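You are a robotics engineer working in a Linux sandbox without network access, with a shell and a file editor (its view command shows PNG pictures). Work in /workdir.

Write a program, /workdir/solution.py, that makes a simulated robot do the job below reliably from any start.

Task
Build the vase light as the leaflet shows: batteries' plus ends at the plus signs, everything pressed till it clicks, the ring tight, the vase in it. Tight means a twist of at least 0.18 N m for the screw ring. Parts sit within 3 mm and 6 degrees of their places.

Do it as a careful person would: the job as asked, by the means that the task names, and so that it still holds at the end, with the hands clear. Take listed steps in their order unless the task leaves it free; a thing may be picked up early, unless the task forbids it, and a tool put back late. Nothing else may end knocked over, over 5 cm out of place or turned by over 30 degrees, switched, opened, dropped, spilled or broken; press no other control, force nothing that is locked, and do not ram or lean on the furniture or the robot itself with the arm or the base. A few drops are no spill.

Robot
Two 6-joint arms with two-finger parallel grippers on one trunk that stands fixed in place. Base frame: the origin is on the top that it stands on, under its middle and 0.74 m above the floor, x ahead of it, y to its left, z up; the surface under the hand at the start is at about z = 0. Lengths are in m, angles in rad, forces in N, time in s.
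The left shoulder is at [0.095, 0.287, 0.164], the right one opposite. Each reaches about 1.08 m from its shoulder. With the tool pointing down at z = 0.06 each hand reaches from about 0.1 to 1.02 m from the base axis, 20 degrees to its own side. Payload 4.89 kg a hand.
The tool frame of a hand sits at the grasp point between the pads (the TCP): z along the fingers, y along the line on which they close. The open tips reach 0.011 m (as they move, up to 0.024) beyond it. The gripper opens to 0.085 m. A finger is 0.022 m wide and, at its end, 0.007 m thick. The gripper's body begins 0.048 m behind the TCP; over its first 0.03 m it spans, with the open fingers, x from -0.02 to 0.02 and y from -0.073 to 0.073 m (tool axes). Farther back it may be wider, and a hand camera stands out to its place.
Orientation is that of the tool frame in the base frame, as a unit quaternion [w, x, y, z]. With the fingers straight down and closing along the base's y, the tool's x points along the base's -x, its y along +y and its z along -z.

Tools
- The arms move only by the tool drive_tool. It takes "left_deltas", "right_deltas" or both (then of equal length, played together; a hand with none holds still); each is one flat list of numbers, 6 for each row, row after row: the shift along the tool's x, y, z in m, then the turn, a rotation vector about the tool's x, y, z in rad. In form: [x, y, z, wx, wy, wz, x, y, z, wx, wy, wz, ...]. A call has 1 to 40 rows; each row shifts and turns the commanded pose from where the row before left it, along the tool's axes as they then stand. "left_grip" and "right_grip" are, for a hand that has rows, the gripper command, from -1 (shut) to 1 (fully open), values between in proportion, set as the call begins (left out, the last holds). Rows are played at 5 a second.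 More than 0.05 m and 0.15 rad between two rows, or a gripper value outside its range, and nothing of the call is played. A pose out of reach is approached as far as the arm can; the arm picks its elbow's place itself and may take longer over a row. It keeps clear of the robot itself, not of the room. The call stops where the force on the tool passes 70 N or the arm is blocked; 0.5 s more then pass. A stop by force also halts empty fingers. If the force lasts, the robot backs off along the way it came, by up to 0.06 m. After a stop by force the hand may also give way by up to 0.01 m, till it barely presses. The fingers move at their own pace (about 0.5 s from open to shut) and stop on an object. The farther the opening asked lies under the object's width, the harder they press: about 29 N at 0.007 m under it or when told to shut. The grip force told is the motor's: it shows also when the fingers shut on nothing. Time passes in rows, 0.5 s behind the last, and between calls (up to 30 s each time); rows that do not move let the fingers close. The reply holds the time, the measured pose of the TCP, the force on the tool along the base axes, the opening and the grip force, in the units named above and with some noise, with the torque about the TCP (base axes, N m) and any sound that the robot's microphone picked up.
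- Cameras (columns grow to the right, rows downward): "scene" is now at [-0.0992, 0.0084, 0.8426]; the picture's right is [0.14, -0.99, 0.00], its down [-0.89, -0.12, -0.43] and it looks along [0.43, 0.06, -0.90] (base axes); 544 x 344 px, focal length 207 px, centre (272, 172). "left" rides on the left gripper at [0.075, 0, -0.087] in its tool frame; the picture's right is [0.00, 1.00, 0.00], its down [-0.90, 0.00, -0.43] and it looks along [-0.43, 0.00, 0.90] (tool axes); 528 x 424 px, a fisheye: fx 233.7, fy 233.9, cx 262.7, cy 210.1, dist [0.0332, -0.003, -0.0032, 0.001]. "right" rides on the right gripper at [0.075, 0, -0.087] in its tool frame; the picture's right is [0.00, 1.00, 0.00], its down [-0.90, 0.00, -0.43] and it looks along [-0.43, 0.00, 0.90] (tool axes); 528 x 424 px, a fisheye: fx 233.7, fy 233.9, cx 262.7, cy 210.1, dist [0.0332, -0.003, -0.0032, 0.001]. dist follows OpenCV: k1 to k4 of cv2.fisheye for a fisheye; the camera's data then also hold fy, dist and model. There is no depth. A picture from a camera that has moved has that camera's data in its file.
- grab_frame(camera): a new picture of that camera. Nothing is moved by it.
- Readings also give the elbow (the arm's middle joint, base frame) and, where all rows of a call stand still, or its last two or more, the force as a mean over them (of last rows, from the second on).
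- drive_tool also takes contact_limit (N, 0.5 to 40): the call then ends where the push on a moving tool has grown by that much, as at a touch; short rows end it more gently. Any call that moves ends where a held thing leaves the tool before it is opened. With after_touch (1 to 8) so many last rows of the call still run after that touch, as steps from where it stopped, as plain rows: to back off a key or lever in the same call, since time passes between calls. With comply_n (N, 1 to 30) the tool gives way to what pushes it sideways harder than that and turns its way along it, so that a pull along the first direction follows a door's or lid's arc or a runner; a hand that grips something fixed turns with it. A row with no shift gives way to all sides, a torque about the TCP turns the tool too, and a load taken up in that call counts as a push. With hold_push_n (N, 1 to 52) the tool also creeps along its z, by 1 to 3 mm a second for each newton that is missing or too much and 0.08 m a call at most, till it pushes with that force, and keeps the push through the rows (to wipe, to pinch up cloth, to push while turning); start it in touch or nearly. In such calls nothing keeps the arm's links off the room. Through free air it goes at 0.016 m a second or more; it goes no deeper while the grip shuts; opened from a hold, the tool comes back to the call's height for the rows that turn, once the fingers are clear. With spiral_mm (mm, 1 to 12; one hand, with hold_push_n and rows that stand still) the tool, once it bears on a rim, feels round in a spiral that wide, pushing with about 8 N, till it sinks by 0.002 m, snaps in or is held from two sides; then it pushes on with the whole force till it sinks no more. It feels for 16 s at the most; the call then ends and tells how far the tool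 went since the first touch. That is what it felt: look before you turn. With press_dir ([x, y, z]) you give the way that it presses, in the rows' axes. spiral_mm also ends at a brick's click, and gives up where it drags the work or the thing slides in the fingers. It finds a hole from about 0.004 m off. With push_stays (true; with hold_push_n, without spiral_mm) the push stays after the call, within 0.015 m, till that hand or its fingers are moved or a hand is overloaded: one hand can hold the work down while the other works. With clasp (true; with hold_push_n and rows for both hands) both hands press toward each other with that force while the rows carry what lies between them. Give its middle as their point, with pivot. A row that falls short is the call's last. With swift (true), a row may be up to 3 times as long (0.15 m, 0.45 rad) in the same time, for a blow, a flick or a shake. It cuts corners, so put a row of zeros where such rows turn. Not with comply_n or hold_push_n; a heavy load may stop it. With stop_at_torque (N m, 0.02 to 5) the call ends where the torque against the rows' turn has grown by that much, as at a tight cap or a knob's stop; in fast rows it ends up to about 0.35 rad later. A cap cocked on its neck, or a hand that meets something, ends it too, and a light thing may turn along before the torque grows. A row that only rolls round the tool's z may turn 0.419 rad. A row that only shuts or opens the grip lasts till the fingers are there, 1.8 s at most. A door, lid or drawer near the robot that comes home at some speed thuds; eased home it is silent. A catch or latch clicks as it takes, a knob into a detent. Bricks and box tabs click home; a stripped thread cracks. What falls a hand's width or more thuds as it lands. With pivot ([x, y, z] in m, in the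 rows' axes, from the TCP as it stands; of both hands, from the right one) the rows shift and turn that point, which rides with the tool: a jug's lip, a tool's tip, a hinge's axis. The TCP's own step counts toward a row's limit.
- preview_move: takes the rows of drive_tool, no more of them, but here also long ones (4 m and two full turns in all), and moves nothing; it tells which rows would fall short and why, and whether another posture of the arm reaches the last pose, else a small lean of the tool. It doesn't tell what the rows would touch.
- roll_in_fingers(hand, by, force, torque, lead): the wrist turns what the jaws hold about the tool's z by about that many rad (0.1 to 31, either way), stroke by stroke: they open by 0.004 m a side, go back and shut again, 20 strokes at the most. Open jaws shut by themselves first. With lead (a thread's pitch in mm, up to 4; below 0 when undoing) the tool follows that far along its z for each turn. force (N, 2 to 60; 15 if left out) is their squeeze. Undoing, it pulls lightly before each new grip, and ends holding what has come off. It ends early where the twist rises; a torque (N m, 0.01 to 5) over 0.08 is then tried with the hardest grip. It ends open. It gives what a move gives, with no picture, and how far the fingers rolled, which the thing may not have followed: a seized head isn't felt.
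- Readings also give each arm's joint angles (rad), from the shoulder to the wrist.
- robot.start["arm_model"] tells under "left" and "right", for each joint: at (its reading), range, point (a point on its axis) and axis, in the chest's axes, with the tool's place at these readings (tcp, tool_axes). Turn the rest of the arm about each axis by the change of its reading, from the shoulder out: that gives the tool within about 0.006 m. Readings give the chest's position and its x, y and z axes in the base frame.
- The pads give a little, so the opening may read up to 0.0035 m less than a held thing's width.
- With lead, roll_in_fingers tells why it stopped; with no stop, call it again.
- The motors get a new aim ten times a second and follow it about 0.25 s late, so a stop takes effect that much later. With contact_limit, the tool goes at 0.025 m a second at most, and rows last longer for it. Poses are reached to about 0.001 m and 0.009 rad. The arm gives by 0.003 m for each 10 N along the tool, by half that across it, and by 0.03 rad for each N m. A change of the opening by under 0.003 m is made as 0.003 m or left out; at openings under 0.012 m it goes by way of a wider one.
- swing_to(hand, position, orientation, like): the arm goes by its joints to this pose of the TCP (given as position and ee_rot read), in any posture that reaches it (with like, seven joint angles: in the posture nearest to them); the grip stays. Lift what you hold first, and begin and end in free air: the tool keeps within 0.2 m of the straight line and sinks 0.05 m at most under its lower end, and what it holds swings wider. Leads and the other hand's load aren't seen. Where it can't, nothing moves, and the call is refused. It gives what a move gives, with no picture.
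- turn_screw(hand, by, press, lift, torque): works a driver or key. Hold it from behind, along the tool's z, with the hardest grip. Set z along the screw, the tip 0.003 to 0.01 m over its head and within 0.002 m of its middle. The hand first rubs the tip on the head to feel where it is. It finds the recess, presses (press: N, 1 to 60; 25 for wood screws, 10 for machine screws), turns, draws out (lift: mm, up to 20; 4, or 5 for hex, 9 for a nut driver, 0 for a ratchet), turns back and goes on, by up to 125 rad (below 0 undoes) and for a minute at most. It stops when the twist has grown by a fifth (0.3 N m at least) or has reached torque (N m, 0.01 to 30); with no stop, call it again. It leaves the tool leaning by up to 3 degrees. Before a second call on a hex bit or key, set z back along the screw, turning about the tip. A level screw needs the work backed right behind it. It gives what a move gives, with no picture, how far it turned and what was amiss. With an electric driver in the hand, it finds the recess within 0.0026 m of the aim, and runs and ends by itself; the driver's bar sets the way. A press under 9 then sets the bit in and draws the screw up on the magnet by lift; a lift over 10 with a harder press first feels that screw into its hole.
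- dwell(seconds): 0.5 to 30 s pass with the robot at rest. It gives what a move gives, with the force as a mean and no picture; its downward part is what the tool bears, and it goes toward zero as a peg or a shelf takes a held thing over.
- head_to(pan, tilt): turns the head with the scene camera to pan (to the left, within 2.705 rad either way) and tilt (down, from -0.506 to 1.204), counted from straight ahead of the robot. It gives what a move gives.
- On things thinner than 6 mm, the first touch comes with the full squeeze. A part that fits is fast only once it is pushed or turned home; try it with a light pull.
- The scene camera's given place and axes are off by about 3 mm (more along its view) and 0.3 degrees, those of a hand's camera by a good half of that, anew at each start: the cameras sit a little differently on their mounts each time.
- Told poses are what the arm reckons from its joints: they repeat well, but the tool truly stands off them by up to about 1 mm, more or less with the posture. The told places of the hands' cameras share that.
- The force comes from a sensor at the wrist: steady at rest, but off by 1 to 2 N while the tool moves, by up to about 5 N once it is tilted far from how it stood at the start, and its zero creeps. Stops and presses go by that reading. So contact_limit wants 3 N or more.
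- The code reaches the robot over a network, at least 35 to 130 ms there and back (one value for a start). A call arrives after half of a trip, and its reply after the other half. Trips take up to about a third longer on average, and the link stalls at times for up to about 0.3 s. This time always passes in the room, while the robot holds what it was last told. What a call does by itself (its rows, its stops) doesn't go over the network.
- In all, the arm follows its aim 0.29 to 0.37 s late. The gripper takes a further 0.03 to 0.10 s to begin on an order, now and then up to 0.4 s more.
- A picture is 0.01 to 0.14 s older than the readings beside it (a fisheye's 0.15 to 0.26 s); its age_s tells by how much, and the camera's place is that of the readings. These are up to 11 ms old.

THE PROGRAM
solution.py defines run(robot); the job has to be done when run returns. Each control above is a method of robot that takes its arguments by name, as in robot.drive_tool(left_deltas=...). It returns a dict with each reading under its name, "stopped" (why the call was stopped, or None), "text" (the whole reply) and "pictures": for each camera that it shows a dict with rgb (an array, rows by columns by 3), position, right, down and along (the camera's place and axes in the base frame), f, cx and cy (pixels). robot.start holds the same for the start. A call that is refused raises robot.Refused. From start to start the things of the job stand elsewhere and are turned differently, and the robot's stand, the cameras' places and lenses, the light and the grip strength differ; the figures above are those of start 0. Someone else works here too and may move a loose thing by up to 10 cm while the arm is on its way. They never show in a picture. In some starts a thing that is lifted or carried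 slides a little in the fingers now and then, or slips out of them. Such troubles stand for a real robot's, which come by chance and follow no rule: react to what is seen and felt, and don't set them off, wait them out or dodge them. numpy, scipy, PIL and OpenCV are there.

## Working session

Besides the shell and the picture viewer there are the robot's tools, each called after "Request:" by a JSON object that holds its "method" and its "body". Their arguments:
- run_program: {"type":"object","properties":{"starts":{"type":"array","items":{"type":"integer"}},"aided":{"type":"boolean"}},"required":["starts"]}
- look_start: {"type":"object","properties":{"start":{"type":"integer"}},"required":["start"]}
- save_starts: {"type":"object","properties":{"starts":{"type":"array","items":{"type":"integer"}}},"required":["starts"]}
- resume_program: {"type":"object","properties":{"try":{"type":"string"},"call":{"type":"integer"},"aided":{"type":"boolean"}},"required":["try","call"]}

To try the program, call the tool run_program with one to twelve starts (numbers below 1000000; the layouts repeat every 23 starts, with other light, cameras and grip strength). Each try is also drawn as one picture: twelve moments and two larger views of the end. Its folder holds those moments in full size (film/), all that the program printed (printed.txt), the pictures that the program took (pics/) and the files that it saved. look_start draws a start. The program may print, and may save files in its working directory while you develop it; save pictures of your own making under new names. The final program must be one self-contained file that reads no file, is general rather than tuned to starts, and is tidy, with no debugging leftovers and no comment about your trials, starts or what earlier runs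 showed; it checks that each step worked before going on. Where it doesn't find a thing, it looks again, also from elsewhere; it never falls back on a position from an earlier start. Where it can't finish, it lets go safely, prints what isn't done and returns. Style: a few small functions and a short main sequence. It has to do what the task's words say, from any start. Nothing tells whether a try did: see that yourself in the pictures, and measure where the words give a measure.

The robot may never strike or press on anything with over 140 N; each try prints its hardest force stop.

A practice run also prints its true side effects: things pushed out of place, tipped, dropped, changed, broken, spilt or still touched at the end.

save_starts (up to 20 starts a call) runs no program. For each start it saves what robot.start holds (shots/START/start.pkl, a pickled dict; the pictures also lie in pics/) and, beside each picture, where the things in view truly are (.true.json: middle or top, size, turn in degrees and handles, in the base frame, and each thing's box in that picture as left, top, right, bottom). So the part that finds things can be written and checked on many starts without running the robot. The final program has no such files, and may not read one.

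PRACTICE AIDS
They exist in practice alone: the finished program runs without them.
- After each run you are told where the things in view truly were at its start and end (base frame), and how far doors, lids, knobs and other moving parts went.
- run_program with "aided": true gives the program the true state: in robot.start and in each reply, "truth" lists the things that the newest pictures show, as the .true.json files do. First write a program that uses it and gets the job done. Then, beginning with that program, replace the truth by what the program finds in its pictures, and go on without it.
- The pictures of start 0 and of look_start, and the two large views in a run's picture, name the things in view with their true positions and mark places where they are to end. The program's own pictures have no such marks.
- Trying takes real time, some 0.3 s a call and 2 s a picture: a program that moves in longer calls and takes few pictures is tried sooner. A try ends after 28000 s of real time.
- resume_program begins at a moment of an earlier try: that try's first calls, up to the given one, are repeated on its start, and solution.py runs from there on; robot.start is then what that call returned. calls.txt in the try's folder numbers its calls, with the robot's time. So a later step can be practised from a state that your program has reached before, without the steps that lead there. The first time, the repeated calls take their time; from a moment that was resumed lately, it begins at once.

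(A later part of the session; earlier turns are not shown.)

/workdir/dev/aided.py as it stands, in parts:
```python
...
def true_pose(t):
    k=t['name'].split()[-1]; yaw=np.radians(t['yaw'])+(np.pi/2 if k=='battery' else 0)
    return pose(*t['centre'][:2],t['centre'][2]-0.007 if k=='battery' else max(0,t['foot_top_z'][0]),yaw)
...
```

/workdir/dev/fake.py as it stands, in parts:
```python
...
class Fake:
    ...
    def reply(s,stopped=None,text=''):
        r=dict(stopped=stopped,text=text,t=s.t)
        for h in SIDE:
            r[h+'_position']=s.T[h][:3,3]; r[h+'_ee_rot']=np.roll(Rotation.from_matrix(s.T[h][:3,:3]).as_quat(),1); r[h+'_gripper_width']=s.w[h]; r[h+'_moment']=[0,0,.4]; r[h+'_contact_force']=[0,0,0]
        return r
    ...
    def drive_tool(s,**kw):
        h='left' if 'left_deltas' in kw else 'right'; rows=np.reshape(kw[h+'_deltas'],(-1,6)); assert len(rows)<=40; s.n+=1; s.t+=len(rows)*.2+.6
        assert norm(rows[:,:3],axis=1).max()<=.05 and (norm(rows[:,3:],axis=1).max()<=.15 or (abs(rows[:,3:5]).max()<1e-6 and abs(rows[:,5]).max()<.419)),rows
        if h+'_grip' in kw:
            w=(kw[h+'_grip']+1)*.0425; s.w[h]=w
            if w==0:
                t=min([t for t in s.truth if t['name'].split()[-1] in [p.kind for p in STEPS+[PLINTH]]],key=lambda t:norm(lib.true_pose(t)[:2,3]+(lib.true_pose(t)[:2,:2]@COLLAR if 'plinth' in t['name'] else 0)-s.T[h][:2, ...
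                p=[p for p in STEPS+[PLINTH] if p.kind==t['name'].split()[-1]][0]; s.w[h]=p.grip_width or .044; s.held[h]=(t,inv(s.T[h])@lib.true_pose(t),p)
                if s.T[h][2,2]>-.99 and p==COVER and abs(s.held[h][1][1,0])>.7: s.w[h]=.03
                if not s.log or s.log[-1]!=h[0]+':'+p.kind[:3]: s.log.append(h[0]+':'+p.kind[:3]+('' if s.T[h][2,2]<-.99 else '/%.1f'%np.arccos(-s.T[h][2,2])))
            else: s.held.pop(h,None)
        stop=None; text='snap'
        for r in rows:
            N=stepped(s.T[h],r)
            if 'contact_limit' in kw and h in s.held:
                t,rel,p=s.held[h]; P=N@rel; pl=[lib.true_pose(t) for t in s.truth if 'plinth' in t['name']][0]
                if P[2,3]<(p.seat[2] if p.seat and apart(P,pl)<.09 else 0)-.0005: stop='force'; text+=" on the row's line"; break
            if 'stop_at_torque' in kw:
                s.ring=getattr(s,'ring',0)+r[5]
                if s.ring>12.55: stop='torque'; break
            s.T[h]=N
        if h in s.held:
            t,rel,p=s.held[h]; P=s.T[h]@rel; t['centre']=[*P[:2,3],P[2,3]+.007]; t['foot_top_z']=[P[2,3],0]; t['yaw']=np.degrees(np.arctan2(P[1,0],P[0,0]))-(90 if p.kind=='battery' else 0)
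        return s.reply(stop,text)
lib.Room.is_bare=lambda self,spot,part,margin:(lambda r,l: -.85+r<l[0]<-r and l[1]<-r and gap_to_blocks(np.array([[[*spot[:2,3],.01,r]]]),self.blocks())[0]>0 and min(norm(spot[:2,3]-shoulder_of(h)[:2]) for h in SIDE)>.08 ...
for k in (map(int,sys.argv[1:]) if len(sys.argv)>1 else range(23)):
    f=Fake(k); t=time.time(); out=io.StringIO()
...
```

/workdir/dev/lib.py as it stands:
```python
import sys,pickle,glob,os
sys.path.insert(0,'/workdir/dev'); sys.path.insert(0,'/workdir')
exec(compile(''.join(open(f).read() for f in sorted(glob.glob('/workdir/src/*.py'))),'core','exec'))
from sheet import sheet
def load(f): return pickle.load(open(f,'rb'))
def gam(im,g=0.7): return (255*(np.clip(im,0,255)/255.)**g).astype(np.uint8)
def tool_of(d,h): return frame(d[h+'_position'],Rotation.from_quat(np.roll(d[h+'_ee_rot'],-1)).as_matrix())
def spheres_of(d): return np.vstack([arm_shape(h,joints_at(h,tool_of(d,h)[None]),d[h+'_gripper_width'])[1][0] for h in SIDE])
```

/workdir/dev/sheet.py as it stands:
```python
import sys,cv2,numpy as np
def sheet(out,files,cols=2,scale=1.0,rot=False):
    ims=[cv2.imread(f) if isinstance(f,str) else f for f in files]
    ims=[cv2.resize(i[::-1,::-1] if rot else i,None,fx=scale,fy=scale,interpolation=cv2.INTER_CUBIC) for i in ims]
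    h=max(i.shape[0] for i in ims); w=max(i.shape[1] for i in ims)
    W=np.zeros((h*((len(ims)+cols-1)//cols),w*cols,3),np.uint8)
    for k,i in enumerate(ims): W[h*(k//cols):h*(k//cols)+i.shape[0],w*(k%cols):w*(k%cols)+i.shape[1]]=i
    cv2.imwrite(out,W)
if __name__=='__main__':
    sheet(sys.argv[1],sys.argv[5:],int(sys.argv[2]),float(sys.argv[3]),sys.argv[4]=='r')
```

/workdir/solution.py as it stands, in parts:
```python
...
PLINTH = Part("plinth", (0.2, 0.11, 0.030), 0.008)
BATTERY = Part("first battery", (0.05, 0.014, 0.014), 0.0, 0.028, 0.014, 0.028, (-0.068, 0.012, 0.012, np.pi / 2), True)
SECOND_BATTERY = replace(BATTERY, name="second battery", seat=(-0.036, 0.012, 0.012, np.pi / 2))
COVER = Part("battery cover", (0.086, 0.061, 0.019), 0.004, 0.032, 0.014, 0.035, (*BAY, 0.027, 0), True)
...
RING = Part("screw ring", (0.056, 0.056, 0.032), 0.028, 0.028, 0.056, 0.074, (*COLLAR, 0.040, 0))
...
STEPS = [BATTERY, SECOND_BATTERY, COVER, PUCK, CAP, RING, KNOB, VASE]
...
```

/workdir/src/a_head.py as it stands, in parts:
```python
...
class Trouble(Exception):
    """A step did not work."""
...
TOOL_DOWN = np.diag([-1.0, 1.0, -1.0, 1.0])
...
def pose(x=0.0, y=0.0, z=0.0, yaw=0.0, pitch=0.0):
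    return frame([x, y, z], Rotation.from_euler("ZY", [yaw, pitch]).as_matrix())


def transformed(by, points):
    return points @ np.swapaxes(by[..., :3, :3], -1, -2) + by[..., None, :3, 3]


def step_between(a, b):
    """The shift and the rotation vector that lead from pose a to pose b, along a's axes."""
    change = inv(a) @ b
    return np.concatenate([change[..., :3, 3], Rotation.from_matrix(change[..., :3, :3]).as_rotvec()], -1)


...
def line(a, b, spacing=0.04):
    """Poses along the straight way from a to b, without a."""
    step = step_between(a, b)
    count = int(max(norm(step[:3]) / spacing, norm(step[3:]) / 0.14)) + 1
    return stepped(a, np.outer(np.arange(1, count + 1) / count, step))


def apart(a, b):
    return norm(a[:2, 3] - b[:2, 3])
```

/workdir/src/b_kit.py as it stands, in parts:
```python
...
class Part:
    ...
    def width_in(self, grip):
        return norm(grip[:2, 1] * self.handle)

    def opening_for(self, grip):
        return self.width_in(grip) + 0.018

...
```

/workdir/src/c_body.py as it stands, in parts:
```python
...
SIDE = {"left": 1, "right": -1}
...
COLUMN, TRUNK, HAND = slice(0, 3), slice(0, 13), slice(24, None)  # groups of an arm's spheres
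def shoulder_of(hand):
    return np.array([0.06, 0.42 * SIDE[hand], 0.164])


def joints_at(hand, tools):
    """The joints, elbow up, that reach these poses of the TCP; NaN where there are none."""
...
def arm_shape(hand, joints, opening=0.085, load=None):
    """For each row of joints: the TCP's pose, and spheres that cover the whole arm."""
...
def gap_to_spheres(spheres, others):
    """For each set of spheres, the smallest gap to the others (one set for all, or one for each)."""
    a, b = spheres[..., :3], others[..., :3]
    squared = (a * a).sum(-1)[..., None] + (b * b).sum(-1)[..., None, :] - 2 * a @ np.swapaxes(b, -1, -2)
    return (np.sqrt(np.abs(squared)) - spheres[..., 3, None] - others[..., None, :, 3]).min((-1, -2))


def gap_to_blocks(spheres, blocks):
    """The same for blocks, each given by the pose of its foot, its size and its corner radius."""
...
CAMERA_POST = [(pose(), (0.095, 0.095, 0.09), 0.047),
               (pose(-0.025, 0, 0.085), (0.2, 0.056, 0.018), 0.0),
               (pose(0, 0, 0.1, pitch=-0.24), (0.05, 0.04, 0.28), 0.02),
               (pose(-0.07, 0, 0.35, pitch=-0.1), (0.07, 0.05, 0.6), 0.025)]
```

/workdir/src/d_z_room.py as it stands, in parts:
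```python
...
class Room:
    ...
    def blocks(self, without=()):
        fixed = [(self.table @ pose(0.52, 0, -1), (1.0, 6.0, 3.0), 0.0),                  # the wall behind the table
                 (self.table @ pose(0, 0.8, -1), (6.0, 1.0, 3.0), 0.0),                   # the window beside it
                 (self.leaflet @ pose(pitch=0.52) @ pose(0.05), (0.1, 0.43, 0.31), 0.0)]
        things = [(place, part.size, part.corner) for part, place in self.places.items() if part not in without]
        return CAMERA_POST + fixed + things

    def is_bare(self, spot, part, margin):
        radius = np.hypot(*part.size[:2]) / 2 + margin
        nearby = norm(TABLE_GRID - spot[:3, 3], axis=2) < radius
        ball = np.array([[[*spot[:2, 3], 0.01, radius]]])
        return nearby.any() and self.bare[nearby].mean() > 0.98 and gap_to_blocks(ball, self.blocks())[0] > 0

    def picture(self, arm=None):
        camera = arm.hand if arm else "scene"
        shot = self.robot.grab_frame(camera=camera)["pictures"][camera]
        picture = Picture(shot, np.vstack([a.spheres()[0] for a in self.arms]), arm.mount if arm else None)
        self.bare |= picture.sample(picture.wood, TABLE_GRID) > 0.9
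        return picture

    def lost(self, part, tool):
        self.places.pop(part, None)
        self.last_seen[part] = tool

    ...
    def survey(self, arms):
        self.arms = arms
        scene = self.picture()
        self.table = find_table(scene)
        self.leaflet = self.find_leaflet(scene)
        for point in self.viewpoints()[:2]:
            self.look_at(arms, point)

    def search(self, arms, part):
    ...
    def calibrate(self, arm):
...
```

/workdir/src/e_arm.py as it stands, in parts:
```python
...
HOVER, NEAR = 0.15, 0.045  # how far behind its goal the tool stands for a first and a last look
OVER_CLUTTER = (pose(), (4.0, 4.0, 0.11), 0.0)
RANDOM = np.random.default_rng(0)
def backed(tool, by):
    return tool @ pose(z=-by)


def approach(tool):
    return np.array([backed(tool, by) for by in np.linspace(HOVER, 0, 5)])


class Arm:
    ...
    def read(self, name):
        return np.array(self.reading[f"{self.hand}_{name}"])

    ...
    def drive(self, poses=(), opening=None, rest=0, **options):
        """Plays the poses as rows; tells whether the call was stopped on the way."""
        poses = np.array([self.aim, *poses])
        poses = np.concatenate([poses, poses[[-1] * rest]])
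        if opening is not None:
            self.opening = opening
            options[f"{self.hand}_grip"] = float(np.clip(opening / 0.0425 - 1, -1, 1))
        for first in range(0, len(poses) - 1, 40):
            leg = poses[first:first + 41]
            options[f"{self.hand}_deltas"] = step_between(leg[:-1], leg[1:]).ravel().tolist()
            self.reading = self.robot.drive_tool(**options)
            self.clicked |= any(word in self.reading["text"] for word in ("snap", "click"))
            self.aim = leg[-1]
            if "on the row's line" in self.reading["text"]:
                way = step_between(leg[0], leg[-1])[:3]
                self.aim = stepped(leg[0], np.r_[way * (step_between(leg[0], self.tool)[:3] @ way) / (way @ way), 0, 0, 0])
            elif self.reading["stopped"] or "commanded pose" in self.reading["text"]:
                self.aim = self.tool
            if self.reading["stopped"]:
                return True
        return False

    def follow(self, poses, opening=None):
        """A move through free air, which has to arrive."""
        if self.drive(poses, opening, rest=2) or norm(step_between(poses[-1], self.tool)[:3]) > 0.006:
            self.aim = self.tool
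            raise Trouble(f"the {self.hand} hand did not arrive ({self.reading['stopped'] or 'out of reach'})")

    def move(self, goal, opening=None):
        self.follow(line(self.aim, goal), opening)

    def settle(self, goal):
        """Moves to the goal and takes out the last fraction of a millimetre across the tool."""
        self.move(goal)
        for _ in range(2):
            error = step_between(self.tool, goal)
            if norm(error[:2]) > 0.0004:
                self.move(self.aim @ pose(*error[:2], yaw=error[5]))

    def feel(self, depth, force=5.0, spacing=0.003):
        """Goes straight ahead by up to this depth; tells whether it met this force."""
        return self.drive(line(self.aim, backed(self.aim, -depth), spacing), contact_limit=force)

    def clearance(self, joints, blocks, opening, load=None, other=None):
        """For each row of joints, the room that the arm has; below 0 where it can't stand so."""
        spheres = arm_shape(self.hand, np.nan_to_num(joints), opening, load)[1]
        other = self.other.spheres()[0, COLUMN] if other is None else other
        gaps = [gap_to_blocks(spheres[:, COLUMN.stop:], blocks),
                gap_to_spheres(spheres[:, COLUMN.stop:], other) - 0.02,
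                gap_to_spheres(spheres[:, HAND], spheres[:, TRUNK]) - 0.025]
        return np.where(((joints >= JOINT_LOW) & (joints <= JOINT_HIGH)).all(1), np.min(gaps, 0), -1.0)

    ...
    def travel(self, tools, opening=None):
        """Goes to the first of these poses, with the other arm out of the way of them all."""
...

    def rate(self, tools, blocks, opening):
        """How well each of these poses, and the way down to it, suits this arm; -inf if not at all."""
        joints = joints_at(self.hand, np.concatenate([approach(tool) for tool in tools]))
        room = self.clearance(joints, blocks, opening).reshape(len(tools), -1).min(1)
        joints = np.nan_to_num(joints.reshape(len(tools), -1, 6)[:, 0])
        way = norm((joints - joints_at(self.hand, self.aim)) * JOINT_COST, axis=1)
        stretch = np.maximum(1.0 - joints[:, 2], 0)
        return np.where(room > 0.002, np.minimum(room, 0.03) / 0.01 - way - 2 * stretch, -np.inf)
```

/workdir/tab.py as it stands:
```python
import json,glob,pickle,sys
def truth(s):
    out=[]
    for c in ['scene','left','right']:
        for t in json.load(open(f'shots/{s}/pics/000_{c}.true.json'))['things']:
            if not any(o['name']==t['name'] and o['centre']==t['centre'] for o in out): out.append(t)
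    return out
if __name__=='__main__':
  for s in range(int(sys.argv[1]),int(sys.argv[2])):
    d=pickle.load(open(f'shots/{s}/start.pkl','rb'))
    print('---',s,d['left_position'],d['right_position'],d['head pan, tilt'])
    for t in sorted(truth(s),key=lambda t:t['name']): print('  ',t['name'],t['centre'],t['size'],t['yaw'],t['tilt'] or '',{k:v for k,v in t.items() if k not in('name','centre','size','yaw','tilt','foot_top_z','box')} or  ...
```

```bash
cd /workdir; sed -i 's/spheres\[:, TRUNK\]) - 0.025\]/spheres[:, TRUNK]) - 0.037]/' src/e_arm.py
python3 - <<'EOF'
import re
s=open('src/e_arm.py').read()
s=s.replace('''            elif self.reading["stopped"] or "commanded pose" in self.reading["text"]:
                self.aim = self.tool
''','''            elif self.reading["stopped"] or self.falls_short() or "commanded pose" in self.reading["text"]:
                self.aim = self.tool
''')
s=s.replace('''    def follow(self, poses, opening=None):
        """A move through free air, which has to arrive."""
        if self.drive(poses, opening, rest=2) or norm(step_between(poses[-1], self.tool)[:3]) > 0.006:
            self.aim = self.tool
''','''    def falls_short(self):
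        """Whether the tool stands farther off its aim than the force on it explains."""
        return norm(step_between(self.aim, self.tool)[:3]) > 0.005 + norm(self.read("contact_force")) / STIFFNESS

    def follow(self, poses, opening=None):
        """A move through free air, which has to arrive."""
        if self.drive(poses, opening, rest=2) or norm(step_between(poses[-1], self.tool)[:3]) > 0.005:
            self.aim = self.tool
''')
s=s.replace('''OVER_CLUTTER =''','''STIFFNESS = 2700
OVER_CLUTTER =''',1)
s=s.replace('''    def settle(self, goal):''','''    def rise(self, height):
        """Goes straight up till the TCP is at least this high."""
        if self.aim[2, 3] < height - 0.001:
            self.move(pose(z=height - self.aim[2, 3]) @ self.aim)

    def settle(self, goal):''')
s=s.replace('''    def rate(self, tools, blocks, opening):''','''    def rate(self, tools, blocks, opening):''')
open('src/e_arm.py','w').write(s)
s=open('src/d_z_room.py').read()
s=s.replace('''        things = [(place, part.size, part.corner) for part, place in self.places.items() if part not in without]
        return CAMERA_POST + fixed + things
''','''        places = dict(self.places)
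        if PLINTH in places and PLINTH not in without:
            places.update({part: part.on(places[PLINTH]) for part in self.fitted})
        return CAMERA_POST + fixed + [(place, part.size, part.corner) for part, place in places.items() if part not in without]
''')
open('src/d_z_room.py','w').write(s)
EOF
cat > src/f_job.py <<'EOF'
# ---------------------------------------------------------------------------- choosing grips and places

def spins(count):
    return np.array([pose(yaw=yaw) for yaw in np.linspace(0, 2 * np.pi, count, endpoint=False)])


def grips(part, lean=0.0, across=False):
    """Poses of the TCP in the part's frame; across also gives those over the handle's length."""
    count = 24 if part.handle[0] == part.handle[1] else 4 if across and part == COVER else 2
    return pose(*part.grip_at) @ spins(count) @ pose(pitch=lean) @ TOOL_DOWN


def rate_picks(arm, part, place, tools):
    blocks = arm.room.blocks(without=[part])
    return arm.rate(place @ tools, blocks, max(part.opening_for(tool) for tool in tools))


def rate_seats(arm, part, plinth, tools):
    beside = [(other.on(plinth), other.size, other.corner) for other in STEPS[STEPS.index(COVER):STEPS.index(part)]
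              if other.seat[:2] != part.seat[:2]]
    return arm.rate(part.on(plinth) @ tools, arm.room.blocks(without=[PLINTH, part]) + beside, part.width_in(tools[0]) + 0.01)


def can_seat(arms, part, plinth):
    return any(np.isfinite(rate_seats(arm, part, plinth, grips(part))).any() for arm in arms)


def direct_grip(arms, part, place, plinth):
    """The arm and the grip that can both take the part from this place and seat it, or None."""
    options = []
    for arm in arms:
        seats = rate_seats(arm, part, plinth, grips(part))
        merit = rate_picks(arm, part, place, grips(part)) + (seats if part.kind == "battery" else seats.max())
        merit += RANDOM.uniform(0, 0.5, len(merit)) + 1.5 * (arm.mount is not None)
        options.append((merit.max(), arm, grips(part)[merit.argmax()]))
    merit, arm, grip = max(options, key=lambda option: option[0])
    return (arm, grip) if np.isfinite(merit) else None


def any_grip(arms, part, place):
    """The arm and the most upright grip that can take the part from this place."""
    for lean in (0, 0.2, 0.35, 0.5):
        tools = np.concatenate([grips(part, lean, across=True), grips(part, -lean, across=True)])
        merit = np.array([rate_picks(arm, part, place, tools) for arm in arms])
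        if np.isfinite(merit).any():
            which, i = np.unravel_index(np.argmax(merit + RANDOM.uniform(0, 0.5, merit.shape)), merit.shape)
            return arms[which], tools[i]
    raise Trouble(f"no hand gets at the {part.name}")


def free_spot(arm, suits=lambda spot: True):
    """A bare place on the table, near the hand, where it can set its load down and that suits."""
    part = arm.load
    spots = [pose(*(arm.aim[:2, 3] + RANDOM.normal(0, 0.15, 2)), 0, RANDOM.uniform(-np.pi, np.pi)) for _ in range(1500)]
    for spot in sorted(spots, key=lambda spot: apart(spot, arm.aim)):
        if arm.room.is_bare(spot, part, 0.04) and rate_picks(arm, part, spot, inv(arm.held)[None])[0] > -2 and suits(spot):
            return spot
    raise Trouble(f"there is no free place for the {part.name}")


def plan_shift(arms):
    """An arm, a grip and a short, free slide of the plinth after which all parts can be seated."""
    room = arms[0].room
    start = room.places[PLINTH]
    to_do = [part for part in STEPS if part not in room.fitted]
    batteries = [part for part in to_do if part.kind == "battery" and part in room.places]
    slides = RANDOM.normal(0, [0.08, 0.08, 0.7], (1500, 3))
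    for x, y, yaw in sorted(slides, key=lambda slide: norm(slide * [1, 1, 0.06])):
        way = line(start, start @ pose(x, y, yaw=yaw))
        if (room.can_slide(way) and all(direct_grip(arms, part, room.places[part], way[-1]) for part in batteries)
                and all(can_seat(arms, part, way[-1]) for part in to_do)):
            for arm in arms:
                merit = np.min([rate_picks(arm, PLINTH, place, grips(PLINTH)) for place in (start, *way)], 0)
                if np.isfinite(merit).any():
                    return arm, grips(PLINTH)[merit.argmax()], way[-1]
    raise Trouble("the plinth stands where the hands can't work on it")


# ---------------------------------------------------------------------------- taking and putting down

def home_in(arm, thing, goal, opening=None):
    """Comes down to just short of goal(), looking at the thing twice; False if the thing has been moved."""
    if arm.mount is None and not arm.load:
        arm.room.calibrate(arm)
    planned = goal()
    arm.travel(approach(planned), opening)
    for height in (HOVER, NEAR):
        if height == NEAR:
            arm.move(backed(goal(), NEAR))
        if arm.load:
            check_grip(arm)
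        if not arm.room.locate(arm, thing) or norm(step_between(planned, goal()) * [1, 1, 1, 0.1, 0.1, 0.1]) > 0.025:
            arm.rise(planned[2, 3] + HOVER)
            return False
    return True


def take(arm, part, grip):
    """Grips the part; False if it is not where it was."""
    room = arm.room
    if not home_in(arm, part, lambda: room.places[part] @ grip, part.opening_for(grip)):
        return False
    goal = room.places[part] @ grip
    arm.settle(backed(goal, 0.03))
    arm.feel(0.03, spacing=0.004)
    if step_between(arm.tool, goal)[2] > 0.003:
        raise Trouble(f"the fingers don't get down beside the {part.name}")
    arm.drive(opening=0.0, rest=1)
    arm.opening, arm.load, arm.held = part.width_in(grip), part, inv(arm.tool) @ room.places.pop(part)
    check_grip(arm)
    return True


def check_grip(arm):
    part = arm.load
    if abs(arm.read("gripper_width") - arm.opening) > 0.004:
        arm.load = None
        arm.room.lost(part, arm.tool)
        raise Trouble(f"the {part.name} is not in the fingers")


def release(arm, rise):
    part = arm.load
    arm.room.places[part] = arm.tool @ arm.held
    arm.drive(opening=arm.opening + (0.006 if part.kind == "battery" else 0.012), rest=1)
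    arm.load = None
    arm.move(backed(arm.aim, rise))


def set_down(arm, spot):
    goal = spot @ inv(arm.held)
    arm.travel(approach(goal))
    check_grip(arm)
    arm.move(pose(z=0.025) @ goal)
    arm.drive(line(arm.aim, pose(z=-0.006) @ goal, 0.002), contact_limit=4)
    arm.held = inv(arm.tool) @ spot
    release(arm, HOVER)


def shift_plinth(arms):
    arm, grip, goal = plan_shift(arms)
    if take(arm, PLINTH, grip):
        arm.follow(line(arm.aim, goal @ inv(arm.held), 0.012))
        release(arm, HOVER)
        arm.room.locate(arm, PLINTH)


def fetch(arms, part):
    """Ends with the part in a hand that can seat it; what stands awkwardly is first moved."""
    room = arms[0].room
    for _ in range(8):
        place, plinth = room.search(arms, part), room.search(arms, PLINTH)
        plan = direct_grip(arms, part, place, plinth)
        if not plan and (part.kind == "battery" or not can_seat(arms, part, plinth)):
            shift_plinth(arms)
            continue
        arm, grip = plan or any_grip(arms, part, place)
        if take(arm, part, grip):
            arm.move(backed(arm.aim, HOVER))
            check_grip(arm)
            if plan:
                return arm
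            set_down(arm, free_spot(arm, lambda spot: direct_grip(arms, part, spot, plinth)))
    raise Trouble(f"the {part.name} could not be picked up")


# ---------------------------------------------------------------------------- fitting

def bring_over_seat(arm):
    """Carries the load to just over its seat; gives the TCP's pose with the part at home."""
    room, part = arm.room, arm.load
    turns = spins(24 if part.is_round else 2 if part == COVER else 1)
    for _ in range(4):
        plinth = room.search([arm], PLINTH)
        merit = rate_seats(arm, part, plinth, turns @ inv(arm.held))
        if part == RING:
            merit += 3 * np.nan_to_num(joints_at(arm.hand, part.on(plinth) @ turns @ inv(arm.held))[:, 5])
        if np.isinf(merit).all():
            set_down(arm, free_spot(arm))
            break

        def home():
            return part.on(room.places[PLINTH]) @ turns[merit.argmax()] @ inv(arm.held)

        if home_in(arm, PLINTH, home):
            return home()
    raise Trouble(f"the {part.name} can't be brought over its place")


def seat(arm):
    part = arm.load
    home = bring_over_seat(arm)
    arm.settle(backed(home, 0.02))
    arm.clicked = False
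    arm.feel(0.026, 5, 0.002)
    print(part.name, "touch", (step_between(arm.tool, home)[:3] * 1000).round(1))
    if part.clicks:
        arm.feel(step_between(arm.tool, home)[2] + 0.012, 22, 0.0012)
        print(part.name, "pressed", (step_between(arm.tool, home)[:3] * 1000).round(1), arm.clicked)
    if step_between(arm.tool, home)[2] > 0.003 and not arm.clicked:
        raise Trouble(f"the {part.name} does not go in")
    if part == RING:
        screw_down(arm)
    release(arm, NEAR)
    del arm.room.places[part]
    arm.room.fitted.append(part)
    arm.room.locate(arm, PLINTH)
    arm.move(backed(arm.aim, HOVER - NEAR))
    if part.clicks and not arm.clicked:
        print("NO CLICK", part.name)


def screw_down(arm):
    """Turns the ring, which stands on its thread, stroke by stroke till it is tight."""
    start, turned, angle = arm.aim, 0.0, 0.0
    angles = np.arange(-6, 6.01, 0.1)
    joints = joints_at(arm.hand, np.array([start @ pose(yaw=a) for a in angles]))
    joints[:, 5] = joints_at(arm.hand, start)[5] - angles
    blocks = arm.room.blocks(without=[PLINTH])
    blocked = angles[arm.clearance(joints, blocks, 0.068, other=arm.other.spheres()[0]) < 0.001]
    first, last = blocked[blocked < -0.05].max(initial=-6) + 0.1, blocked[blocked > 0.05].min(initial=6) - 0.1

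    def turn_to(goal, pace, press, **options):
        stroke = np.linspace(angle, goal, int(abs(goal - angle) / pace) + 2)[1:]
        sunk = (turned + np.maximum(stroke - angle, 0)) * 0.002 / (2 * np.pi)
        stopped = arm.drive([start @ pose(z=z + press, yaw=a) for a, z in zip(stroke, sunk)], **options)
        return joints_at(arm.hand, start)[5] - joints_at(arm.hand, arm.aim)[5], stopped

    stopped = False
    while not stopped:
        if turned > 17:
            raise Trouble("the ring does not get tight")
        if angle > last - 0.2:
            arm.drive(opening=0.068, rest=1)
            angle, _ = turn_to(first, 0.4, 0)
            arm.drive(opening=0.0, rest=1)
            arm.opening = RING.handle[0]
        fast = turned < 11
        now, stopped = turn_to(min(last, angle + 11.3 - turned) if fast else last, 0.3 if fast else 0.08, 0.0015, stop_at_torque=0.12)
        turned, angle = turned + now - angle, now
        print("ring", turned, angle, arm.read("moment"), arm.read("contact_force"))
    arm.drive(line(arm.aim, backed(arm.aim, -0.005)), rest=2)
    slack = arm.read("moment")[2]
    for _ in range(10):
        arm.drive([arm.aim @ pose(yaw=0.04)], rest=2)
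        print("tighten", slack, arm.read("moment"), arm.read("contact_force"))
        if arm.read("moment")[2] > 0.32:
            break
    arm.drive(line(arm.aim, backed(arm.aim, 0.005)))


def back_off(arms):
    for arm in arms:
        if arm.aim[2, 3] < 0.15:
            if not arm.load:
                arm.drive(opening=min(max(arm.opening, arm.read("gripper_width")) + 0.006, 0.085), rest=1)
        arm.rise(0.2)


def fit(arms, part):
    for attempt in range(4):
        try:
            return seat(next((arm for arm in arms if arm.load), None) or fetch(arms, part))
        except Trouble as trouble:
            print(f"{part.name}: {trouble}")
            back_off(arms)
    raise Trouble(f"the {part.name} is not in its place")


def run(robot):
    room = Room(robot)
    arms = [Arm(robot, hand, room) for hand in SIDE]
    arms[0].other, arms[1].other = arms[1], arms[0]
    try:
        for arm in arms:
            arm.move(pose(z=0.1) @ arm.aim)
        room.survey(arms)
        for part in STEPS:
            fit(arms, part)
    except Trouble as trouble:
        print("Not done:", trouble)
EOF
python3 - <<'EOF'
s=open('/workdir/src/d_z_room.py').read()
s=s.replace('''    def picture(self, arm=None):''','''    def can_slide(self, way):
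        """Whether the plinth stays on the bare table and off all things as it goes through these poses."""
        rim = np.array([[x, y, 0.015] for x in np.linspace(-0.1, 0.1, 9) for y in np.linspace(-0.055, 0.055, 5)])
        points = transformed(np.array([self.places[PLINTH], *way]), rim)
        spheres = np.insert(points, 3, 0.0, axis=2)
        gaps = gap_to_blocks(spheres, self.blocks(without=[PLINTH]))
        left_behind = np.abs(transformed(inv(self.places[PLINTH]), points[-1])[:, :2]) > [0.125, 0.08]
        cells = np.round((points[-1, left_behind.any(1), :2] - TABLE_GRID[0, 0, :2]) / CELL).astype(int)
        return gaps[1:].min() > min(gaps[0], 0.035) - 0.002 and self.bare[tuple(cells.T)].all()

    def picture(self, arm=None):''')
open('/workdir/src/d_z_room.py','w').write(s)
s=open('/workdir/dev/fake.py').read()
s=s.replace("s.w[h]=p.grip_width or .044;","s.w[h]=p.handle[1];").replace("if s.T[h][2,2]>-.99 and p==COVER","if p==COVER")
s=s.replace("            t,rel,p=s.held[h]; P=s.T[h]@rel; t['centre']","            t,rel,p=s.held[h]; P=s.T[h]@rel\n            if p==PLINTH: s.log.append('(%.2f,%.0f)'%(apart(P,lib.true_pose(t)),np.degrees(step_between(P,lib.true_pose(t))[5])))\n            t['centre']")
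s=s.replace("for k in (map","""_cs=lib.Room.can_slide
def cs(self,way):
    l=transformed(inv(self.table),TABLE_GRID); self.bare=(l[...,0]<0)&(l[...,0]>-.85)&(l[...,1]<0)
    for h in SIDE: self.bare&=norm(TABLE_GRID[...,:2]-shoulder_of(h)[:2],axis=2)>.09
    return _cs(self,way)
lib.Room.can_slide=cs
for k in (map""")
open('/workdir/dev/fake.py','w').write(s)
EOF
time python3 dev/fake.py 2>&1 | cut -c1-330
```

```text
0 cpu 3 t 283 calls 135 pics 49 l:bat l:cov l:puc l:cap l:rin r:kno r:vas []
1 cpu 5 t 303 calls 146 pics 51 l:bat l:cov l:puc l:cap l:rin/0.2 l:rin l:kno r:vas []
2 cpu 67 t 9 calls 4 pics 3 ["first battery: the plinth stands where the hands can't work on it", "first battery: the plinth stands where the hands can't work on it", "first battery: the plinth stands where the hands can't work on it", "first battery: the plinth stands where the hands can't work on it", 'Not done: the first batt
3 cpu 3 t 286 calls 142 pics 48 l:bat l:cov/0.2 l:cov l:puc l:cap l:rin l:kno l:vas []
4 cpu 4 t 297 calls 145 pics 51 r:bat l:cov/0.5 r:cov r:puc r:cap r:rin r:kno r:vas []
5 cpu 5 t 313 calls 162 pics 56 l:pli (0.00,-0) (0.01,14) l:bat l:cov/0.2 l:cov r:puc r:cap r:rin r:kno/0.2 r:kno r:vas []
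6 cpu 39 t 390 calls 186 pics 58 r:pli (0.00,-0) (0.05,19) l:bat l:cov/0.4 l:cov r:puc r:cap/0.3 r:cap r:rin l:kno r:kno r:vas []
7 cpu 21 t 292 calls 141 pics 45 l:pli (0.00,-0) (0.04,13) l:bat l:cov l:puc l:cap l:rin l:kno ['dimmer knob: the right arm finds no free way', 'dimmer knob: the right arm finds no free way', 'dimmer knob: the right arm finds no free way', 'dimmer knob: the right arm finds no free way', 'Not done: the dimmer knob is not in its p
8 cpu 4 t 285 calls 134 pics 49 r:bat r:cov l:puc l:cap l:rin r:kno r:vas []
9 cpu 2 t 144 calls 68 pics 25 l:bat l:cov ['lamp puck: the right arm finds no free way', 'lamp puck: the right arm finds no free way', 'lamp puck: the right arm finds no free way', 'lamp puck: the right arm finds no free way', 'Not done: the lamp puck is not in its place']
10 cpu 3 t 309 calls 148 pics 51 l:bat l:cov l:puc r:cap r:rin r:kno/0.2 l:kno l:vas []
11 cpu 3 t 295 calls 147 pics 51 r:bat r:cov r:puc r:cap l:rin/0.2 l:rin l:kno l:vas []
12 cpu 17 t 275 calls 127 pics 44 l:pli (0.00,-0) (0.04,23) r:bat r:cov r:puc r:cap/0.2 r:cap r:rin ['dimmer knob: the left arm finds no free way', 'dimmer knob: the left arm finds no free way', 'dimmer knob: the left arm finds no free way', 'dimmer knob: the left arm finds no free way', 'Not done: the dimmer knob is not in its 
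13 cpu 3 t 273 calls 134 pics 49 l:bat l:cov r:puc r:cap r:rin l:kno l:vas []
14 cpu 3 t 275 calls 137 pics 49 l:bat r:cov r:puc r:cap r:rin l:kno l:vas []
15 cpu 3 t 302 calls 138 pics 49 l:bat l:cov r:puc l:cap r:rin l:kno l:vas []
16 cpu 5 t 297 calls 146 pics 51 l:bat l:cov l:puc l:cap/0.2 r:cap r:rin r:kno r:vas []
17 cpu 4 t 187 calls 90 pics 35 l:bat l:pli (0.00,-0) (0.01,-14) l:bat l:cov l:puc l:cap ['screw ring: the right arm finds no free way', 'screw ring: the right arm finds no free way', 'screw ring: the right arm finds no free way', 'screw ring: the right arm finds no free way', 'Not done: the screw ring is not in its place']
18 cpu 18 t 333 calls 157 pics 54 r:pli (0.00,0) (0.03,9) l:bat l:cov r:puc r:cap r:rin l:kno r:kno r:vas []
19 cpu 3 t 289 calls 135 pics 49 l:bat r:cov r:puc r:cap l:rin r:kno r:vas []
20 cpu 3 t 299 calls 144 pics 52 l:pli (0.00,0) (0.01,8) l:bat l:cov l:puc l:cap r:rin l:kno l:vas []
21 cpu 13 t 14 calls 6 pics 3 ['first battery: the left arm finds no free way', 'first battery: the left arm finds no free way', 'first battery: the left arm finds no free way', 'first battery: the left arm finds no free way', 'Not done: the first battery is not in its place']
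22 cpu 6 t 283 calls 148 pics 49 l:bat r:cov r:puc r:cap l:rin l:kno l:vas []
real	3m56.495s
user	3m54.726s
sys	0m2.357s
```

```bash
cd /workdir; cat > /tmp/dbg.py <<'EOF'
import sys; sys.path.insert(0,'/workdir/dev')
import lib
from lib import *
_t=lib.Arm.travel
def travel(self,tools,opening=None):
    try: _t(self,tools,opening)
    except Trouble:
        ends=joints_at(self.hand,np.array([self.aim,tools[0]])); o=joints_at(self.other.hand,self.other.aim)
        S=arm_shape(self.hand,ends,self.opening,self.load)[1]; O=self.other.spheres()[0]
        print(self.hand,'load',self.load and self.load.name,'from',ends[0].round(2),self.aim[:3,3].round(2),'to',ends[1].round(2),tools[0][:3,3].round(2),'other',o.round(2),self.other.aim[:3,3].round(2),file=sys.stderr)
        print('   blocks',[gap_to_blocks(S[:,3:],[b]).round(3).tolist() for b in self.room.blocks()[:7]],'other',gap_to_spheres(S[:,3:],O).round(3),'leaflet',self.room.leaflet[:2,3].round(2),file=sys.stderr)
        raise SystemExit
lib.Arm.travel=travel
exec(open('/workdir/dev/fake.py').read())
EOF
for k in 7 9 12 17 21; do python3 /tmp/dbg.py $k; done 2>&1 | cut -c1-330
```

```text
right load None from [ 1.08  1.15  0.2   0.    0.   -1.49] [0.35 0.41 0.18] to [1.11  nan  nan 0.   0.   0.06] [0.33 0.43 0.25] other [ 0.8  -0.15  2.    0.    0.    1.56] [0.44 0.62 0.23]
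   blocks [[0.157, nan], [0.148, nan], [0.068, nan], [0.076, nan], [0.195, nan], [0.736, nan], [0.166, nan]] other [0.062   nan] leaflet [0.43 0.09]
right load None from [ 1.    0.94  0.61  0.    0.   -1.4 ] [0.4  0.36 0.18] to [1.06  nan  nan 0.   0.   0.11] [0.38 0.41 0.25] other [ 1.2  -0.1   1.7   0.    0.    1.84] [0.35 0.79 0.33]
   blocks [[0.199, nan], [0.2, nan], [0.102, nan], [0.096, nan], [0.196, nan], [0.735, nan], [0.169, nan]] other [0.067   nan] leaflet [0.44 0.04]
left load None from [-2.6  -0.1   1.7   0.    0.    1.16] [-0.39  0.3   0.33] to [-1.31  0.28  1.69  0.    0.    1.34] [ 0.08 -0.17  0.18] other [ 2.6  -0.5   1.9   0.    0.    1.57] [-0.25 -0.39  0.36]
   blocks [[0.363, 0.127], [0.379, 0.119], [0.277, 0.086], [0.179, 0.077], [0.068, 0.191], [0.055, 0.243], [0.414, 0.271]] other [0.451 0.125] leaflet [ 0.48 -0.09]
right load None from [ 1.08  1.13  0.25  0.    0.   -1.24] [0.35 0.41 0.18] to [1.11  nan  nan 0.   0.   0.04] [0.32 0.41 0.25] other [ 0.8  -0.15  2.    0.    0.   -2.53] [0.44 0.62 0.23]
   blocks [[0.163, nan], [0.155, nan], [0.07, nan], [0.075, nan], [0.199, nan], [0.737, nan], [0.218, nan]] other [0.065   nan] leaflet [0.44 0.08]
left load None from [ 2.4   0.2   1.65  0.    0.   -1.2 ] [-0.26  0.9   0.23] to [ 0.81 -0.35  2.29  0.    0.   -1.32] [0.38 0.56 0.18] other [ 0.6   0.2   1.3   0.    0.   -1.04] [0.46 0.02 0.37]
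   blocks [[0.365, 0.258], [0.374, 0.246], [0.388, 0.228], [0.416, 0.172], [0.573, 0.362], [0.42, 0.738], [0.325, 0.172]] other [0.496 0.278] leaflet [0.52 0.38]
```

```bash
cd /workdir; cat > /tmp/dbg2.py <<'EOF'
import sys; sys.path.insert(0,'/workdir/dev')
import lib
from lib import *
def why(arm,tools,blocks,opening):
    for tool in tools:
        j=joints_at(arm.hand,approach(tool)); S=arm_shape(arm.hand,np.nan_to_num(j),opening)[1]
        g=[gap_to_blocks(S[:,3:],[b]).min() for b in blocks]
        print('   ',arm.hand,tool[:3,3].round(2),j[-1].round(2),'block',np.argmin(g),np.min(g).round(3),'col',(gap_to_spheres(S[:,3:],arm.other.spheres()[0,:3])-.02).min().round(3),'self',(gap_to_spheres(S[:,HAND],S[:,TRUNK])-.037).min().round(3),file=sys.stderr)
def ps(arms):
    room=arms[0].room; print([p.name for p in room.places],file=sys.stderr)
    for part in (BATTERY,SECOND_BATTERY):
      if part not in room.fitted:
        for arm in arms:
            print(part.name,'pick',file=sys.stderr); why(arm,room.places[part]@grips(part),room.blocks(without=[part]),.032)
            print(part.name,'seat',file=sys.stderr); why(arm,part.on(room.places[PLINTH])@grips(part),room.blocks(without=[PLINTH,part]),.024)
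        break
    raise SystemExit
lib.plan_shift=ps
exec(open('/workdir/dev/fake.py').read())
EOF
for k in 2 5 6 12 18 20; do echo == $k; python3 /tmp/dbg2.py $k; done 2>&1 | cut -c1-200; python3 dev/layouts.py | head -3 >/dev/null
```

```text
== 2
['plinth', 'vase', 'first battery', 'second battery', 'battery cover', 'lamp puck', 'screw ring', 'diffuser cap', 'dimmer knob']
first battery pick
    left [0.21 0.22 0.04] [-0.37 -0.37  2.75  0.    0.    0.51] block 14 -0.001 col 0.5 self 0.018
    left [0.21 0.22 0.04] [-0.37 -0.37  2.75  0.    0.   -2.63] block 14 -0.001 col 0.5 self 0.018
first battery seat
    left [ 0.25 -0.06  0.04] [-0.94  0.31  2.08  0.    0.   -0.3 ] block 7 0.043 col 0.264 self 0.21
    left [ 0.25 -0.06  0.04] [-0.94  0.31  2.08  0.    0.    2.84] block 7 0.034 col 0.246 self 0.21
first battery pick
    right [0.21 0.22 0.04] [ 1.13  0.58  1.66  0.    0.   -0.99] block 14 -0.001 col 0.106 self 0.259
    right [0.21 0.22 0.04] [1.13 0.58 1.66 0.   0.   2.15] block 14 -0.001 col 0.106 self 0.259
first battery seat
    right [ 0.25 -0.06  0.04] [ 0.75  0.09  2.38  0.    0.   -1.99] block 7 0.043 col 0.329 self 0.138
    right [ 0.25 -0.06  0.04] [0.75 0.09 2.38 0.   0.   1.15] block 7 0.034 col 0.366 self 0.138
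== 5
['plinth', 'diffuser cap', 'vase', 'first battery', 'second battery', 'battery cover', 'screw ring', 'dimmer knob', 'lamp puck']
first battery pick
    left [0.43 0.56 0.04] [ 0.71  0.07  2.41  0.    0.   -1.06] block 10 0.008 col 0.583 self 0.129
    left [0.43 0.56 0.04] [0.71 0.07 2.41 0.   0.   2.09] block 10 0.008 col 0.583 self 0.129
first battery seat
    left [0.29 0.37 0.04] [ 0.4  -0.5   2.78  0.    0.    0.29] block 3 0.084 col 0.54 self -0.001
    left [0.29 0.37 0.04] [ 0.4  -0.5   2.78  0.    0.   -2.86] block 3 0.084 col 0.54 self 0.007
first battery pick
    right [0.43 0.56 0.04] [ 1.08   nan   nan  0.    0.   -1.43] block 3 0.192 col 0.634 self 0.058
    right [0.43 0.56 0.04] [1.08  nan  nan 0.   0.   1.71] block 3 0.199 col 0.634 self 0.058
first battery seat
    right [0.29 0.37 0.04] [ 1.12  0.94  0.97  0.    0.   -0.44] block 3 0.052 col 0.086 self 0.259
    right [0.29 0.37 0.04] [1.12 0.94 0.97 0.   0.   2.7 ] block 3 0.052 col 0.093 self 0.259
== 6
['plinth', 'diffuser cap', 'vase', 'first battery', 'second battery', 'battery cover', 'lamp puck', 'screw ring', 'dimmer knob']
first battery pick
    left [0.31 0.66 0.04] [ 1.17 -0.05  2.53  0.    0.   -0.91] block 10 0.007 col 0.61 self 0.093
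    left [0.31 0.66 0.04] [ 1.17 -0.05  2.53  0.    0.    2.24] block 10 0.007 col 0.61 self 0.093
first battery seat
    left [0.29 0.41 0.04] [ 0.6  -0.55  2.79  0.    0.   -1.44] block 3 0.031 col 0.489 self 0.002
    left [0.29 0.41 0.04] [ 0.6  -0.55  2.79  0.    0.    1.71] block 3 0.031 col 0.489 self 0.002
first battery pick
    right [0.31 0.66 0.04] [ 1.22   nan   nan  0.    0.   -0.96] block 3 0.191 col 0.656 self 0.06
    right [0.31 0.66 0.04] [1.22  nan  nan 0.   0.   2.18] block 3 0.191 col 0.656 self 0.06
first battery seat
    right [0.29 0.41 0.04] [ 1.15  1.07  0.73  0.    0.   -1.99] block 3 0.043 col 0.074 self 0.259
    right [0.29 0.41 0.04] [1.15 1.07 0.73 0.   0.   1.16] block 3 0.043 col 0.088 self 0.259
== 12
['plinth', 'diffuser cap', 'vase', 'first battery', 'second battery', 'battery cover', 'lamp puck', 'screw ring', 'dimmer knob']
first battery pick
    left [0.07 0.19 0.04] [-0.9  -0.53  2.8   0.    0.    1.83] block 5 -0.002 col 0.441 self -0.001
    left [0.07 0.19 0.04] [-0.9  -0.53  2.8   0.    0.   -1.31] block 5 -0.002 col 0.471 self -0.001
first battery seat
    left [ 0.16 -0.26  0.04] [-1.22  0.63  1.55  0.    0.    2.72] block 3 0.063 col 0.02 self 0.259
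    left [ 0.16 -0.26  0.04] [-1.22  0.63  1.55  0.    0.   -0.42] block 3 0.063 col 0.05 self 0.259
first battery pick
    right [0.07 0.19 0.04] [ 1.34  0.5   1.79  0.    0.   -0.41] block 10 0.007 col 0.09 self 0.25
    right [0.07 0.19 0.04] [1.34 0.5  1.79 0.   0.   2.73] block 10 0.007 col 0.065 self 0.25
first battery seat
    right [ 0.16 -0.26  0.04] [ 0.24 -0.84  2.85  0.    0.    1.26] block 13 0.085 col 0.537 self -0.029
    right [ 0.16 -0.26  0.04] [ 0.24 -0.84  2.85  0.    0.   -1.88] block 13 0.085 col 0.5 self -0.029
== 18
['plinth', 'diffuser cap', 'vase', 'first battery', 'second battery', 'battery cover', 'lamp puck', 'screw ring', 'dimmer knob']
first battery pick
    left [0.61 0.54 0.04] [ 0.46  0.4   1.95  0.    0.   -0.86] block 10 0.007 col 0.558 self 0.23
    left [0.61 0.54 0.04] [0.46 0.4  1.95 0.   0.   2.28] block 10 0.007 col 0.558 self 0.23
first battery seat
    left [0.29 0.42 0.04] [ 0.61 -0.53  2.79  0.    0.   -0.91] block 3 0.03 col 0.488 self 0.003
    left [0.29 0.42 0.04] [ 0.61 -0.53  2.79  0.    0.    2.23] block 3 0.03 col 0.488 self 0.003
first battery pick
    right [0.61 0.54 0.04] [ 0.93   nan   nan  0.    0.   -1.33] block 4 0.147 col 0.613 self 0.058
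    right [0.61 0.54 0.04] [0.93  nan  nan 0.   0.   1.81] block 4 0.147 col 0.613 self 0.058
first battery seat
    right [0.29 0.42 0.04] [ 1.15  1.08  0.7   0.    0.   -1.44] block 3 0.043 col 0.048 self 0.259
    right [0.29 0.42 0.04] [1.15 1.08 0.7  0.   0.   1.7 ] block 3 0.043 col 0.083 self 0.259
== 20
['plinth', 'diffuser cap', 'vase', 'first battery', 'second battery', 'battery cover', 'lamp puck', 'screw ring', 'dimmer knob']
first battery pick
    left [0.6  0.42 0.04] [ 0.25  0.36  2.03  0.    0.   -1.21] block 10 0.007 col 0.544 self 0.22
    left [0.6  0.42 0.04] [0.25 0.36 2.03 0.   0.   1.93] block 10 0.007 col 0.544 self 0.22
first battery seat
    left [0.31 0.38 0.04] [ 0.42 -0.42  2.75  0.    0.   -0.03] block 12 0.072 col 0.543 self 0.015
    left [0.31 0.38 0.04] [ 0.42 -0.42  2.75  0.    0.    3.11] block 12 0.072 col 0.543 self 0.017
first battery pick
    right [0.6  0.42 0.04] [ 0.87   nan   nan  0.    0.   -1.83] block 4 0.139 col 0.604 self 0.058
    right [0.6  0.42 0.04] [0.87  nan  nan 0.   0.   1.31] block 4 0.139 col 0.604 self 0.058
first battery seat
    right [0.31 0.38 0.04] [ 1.11  0.99  0.88  0.    0.   -0.73] block 3 0.056 col 0.078 self 0.259
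    right [0.31 0.38 0.04] [1.11 0.99 0.88 0.   0.   2.41] block 3 0.056 col 0.108 self 0.259
```

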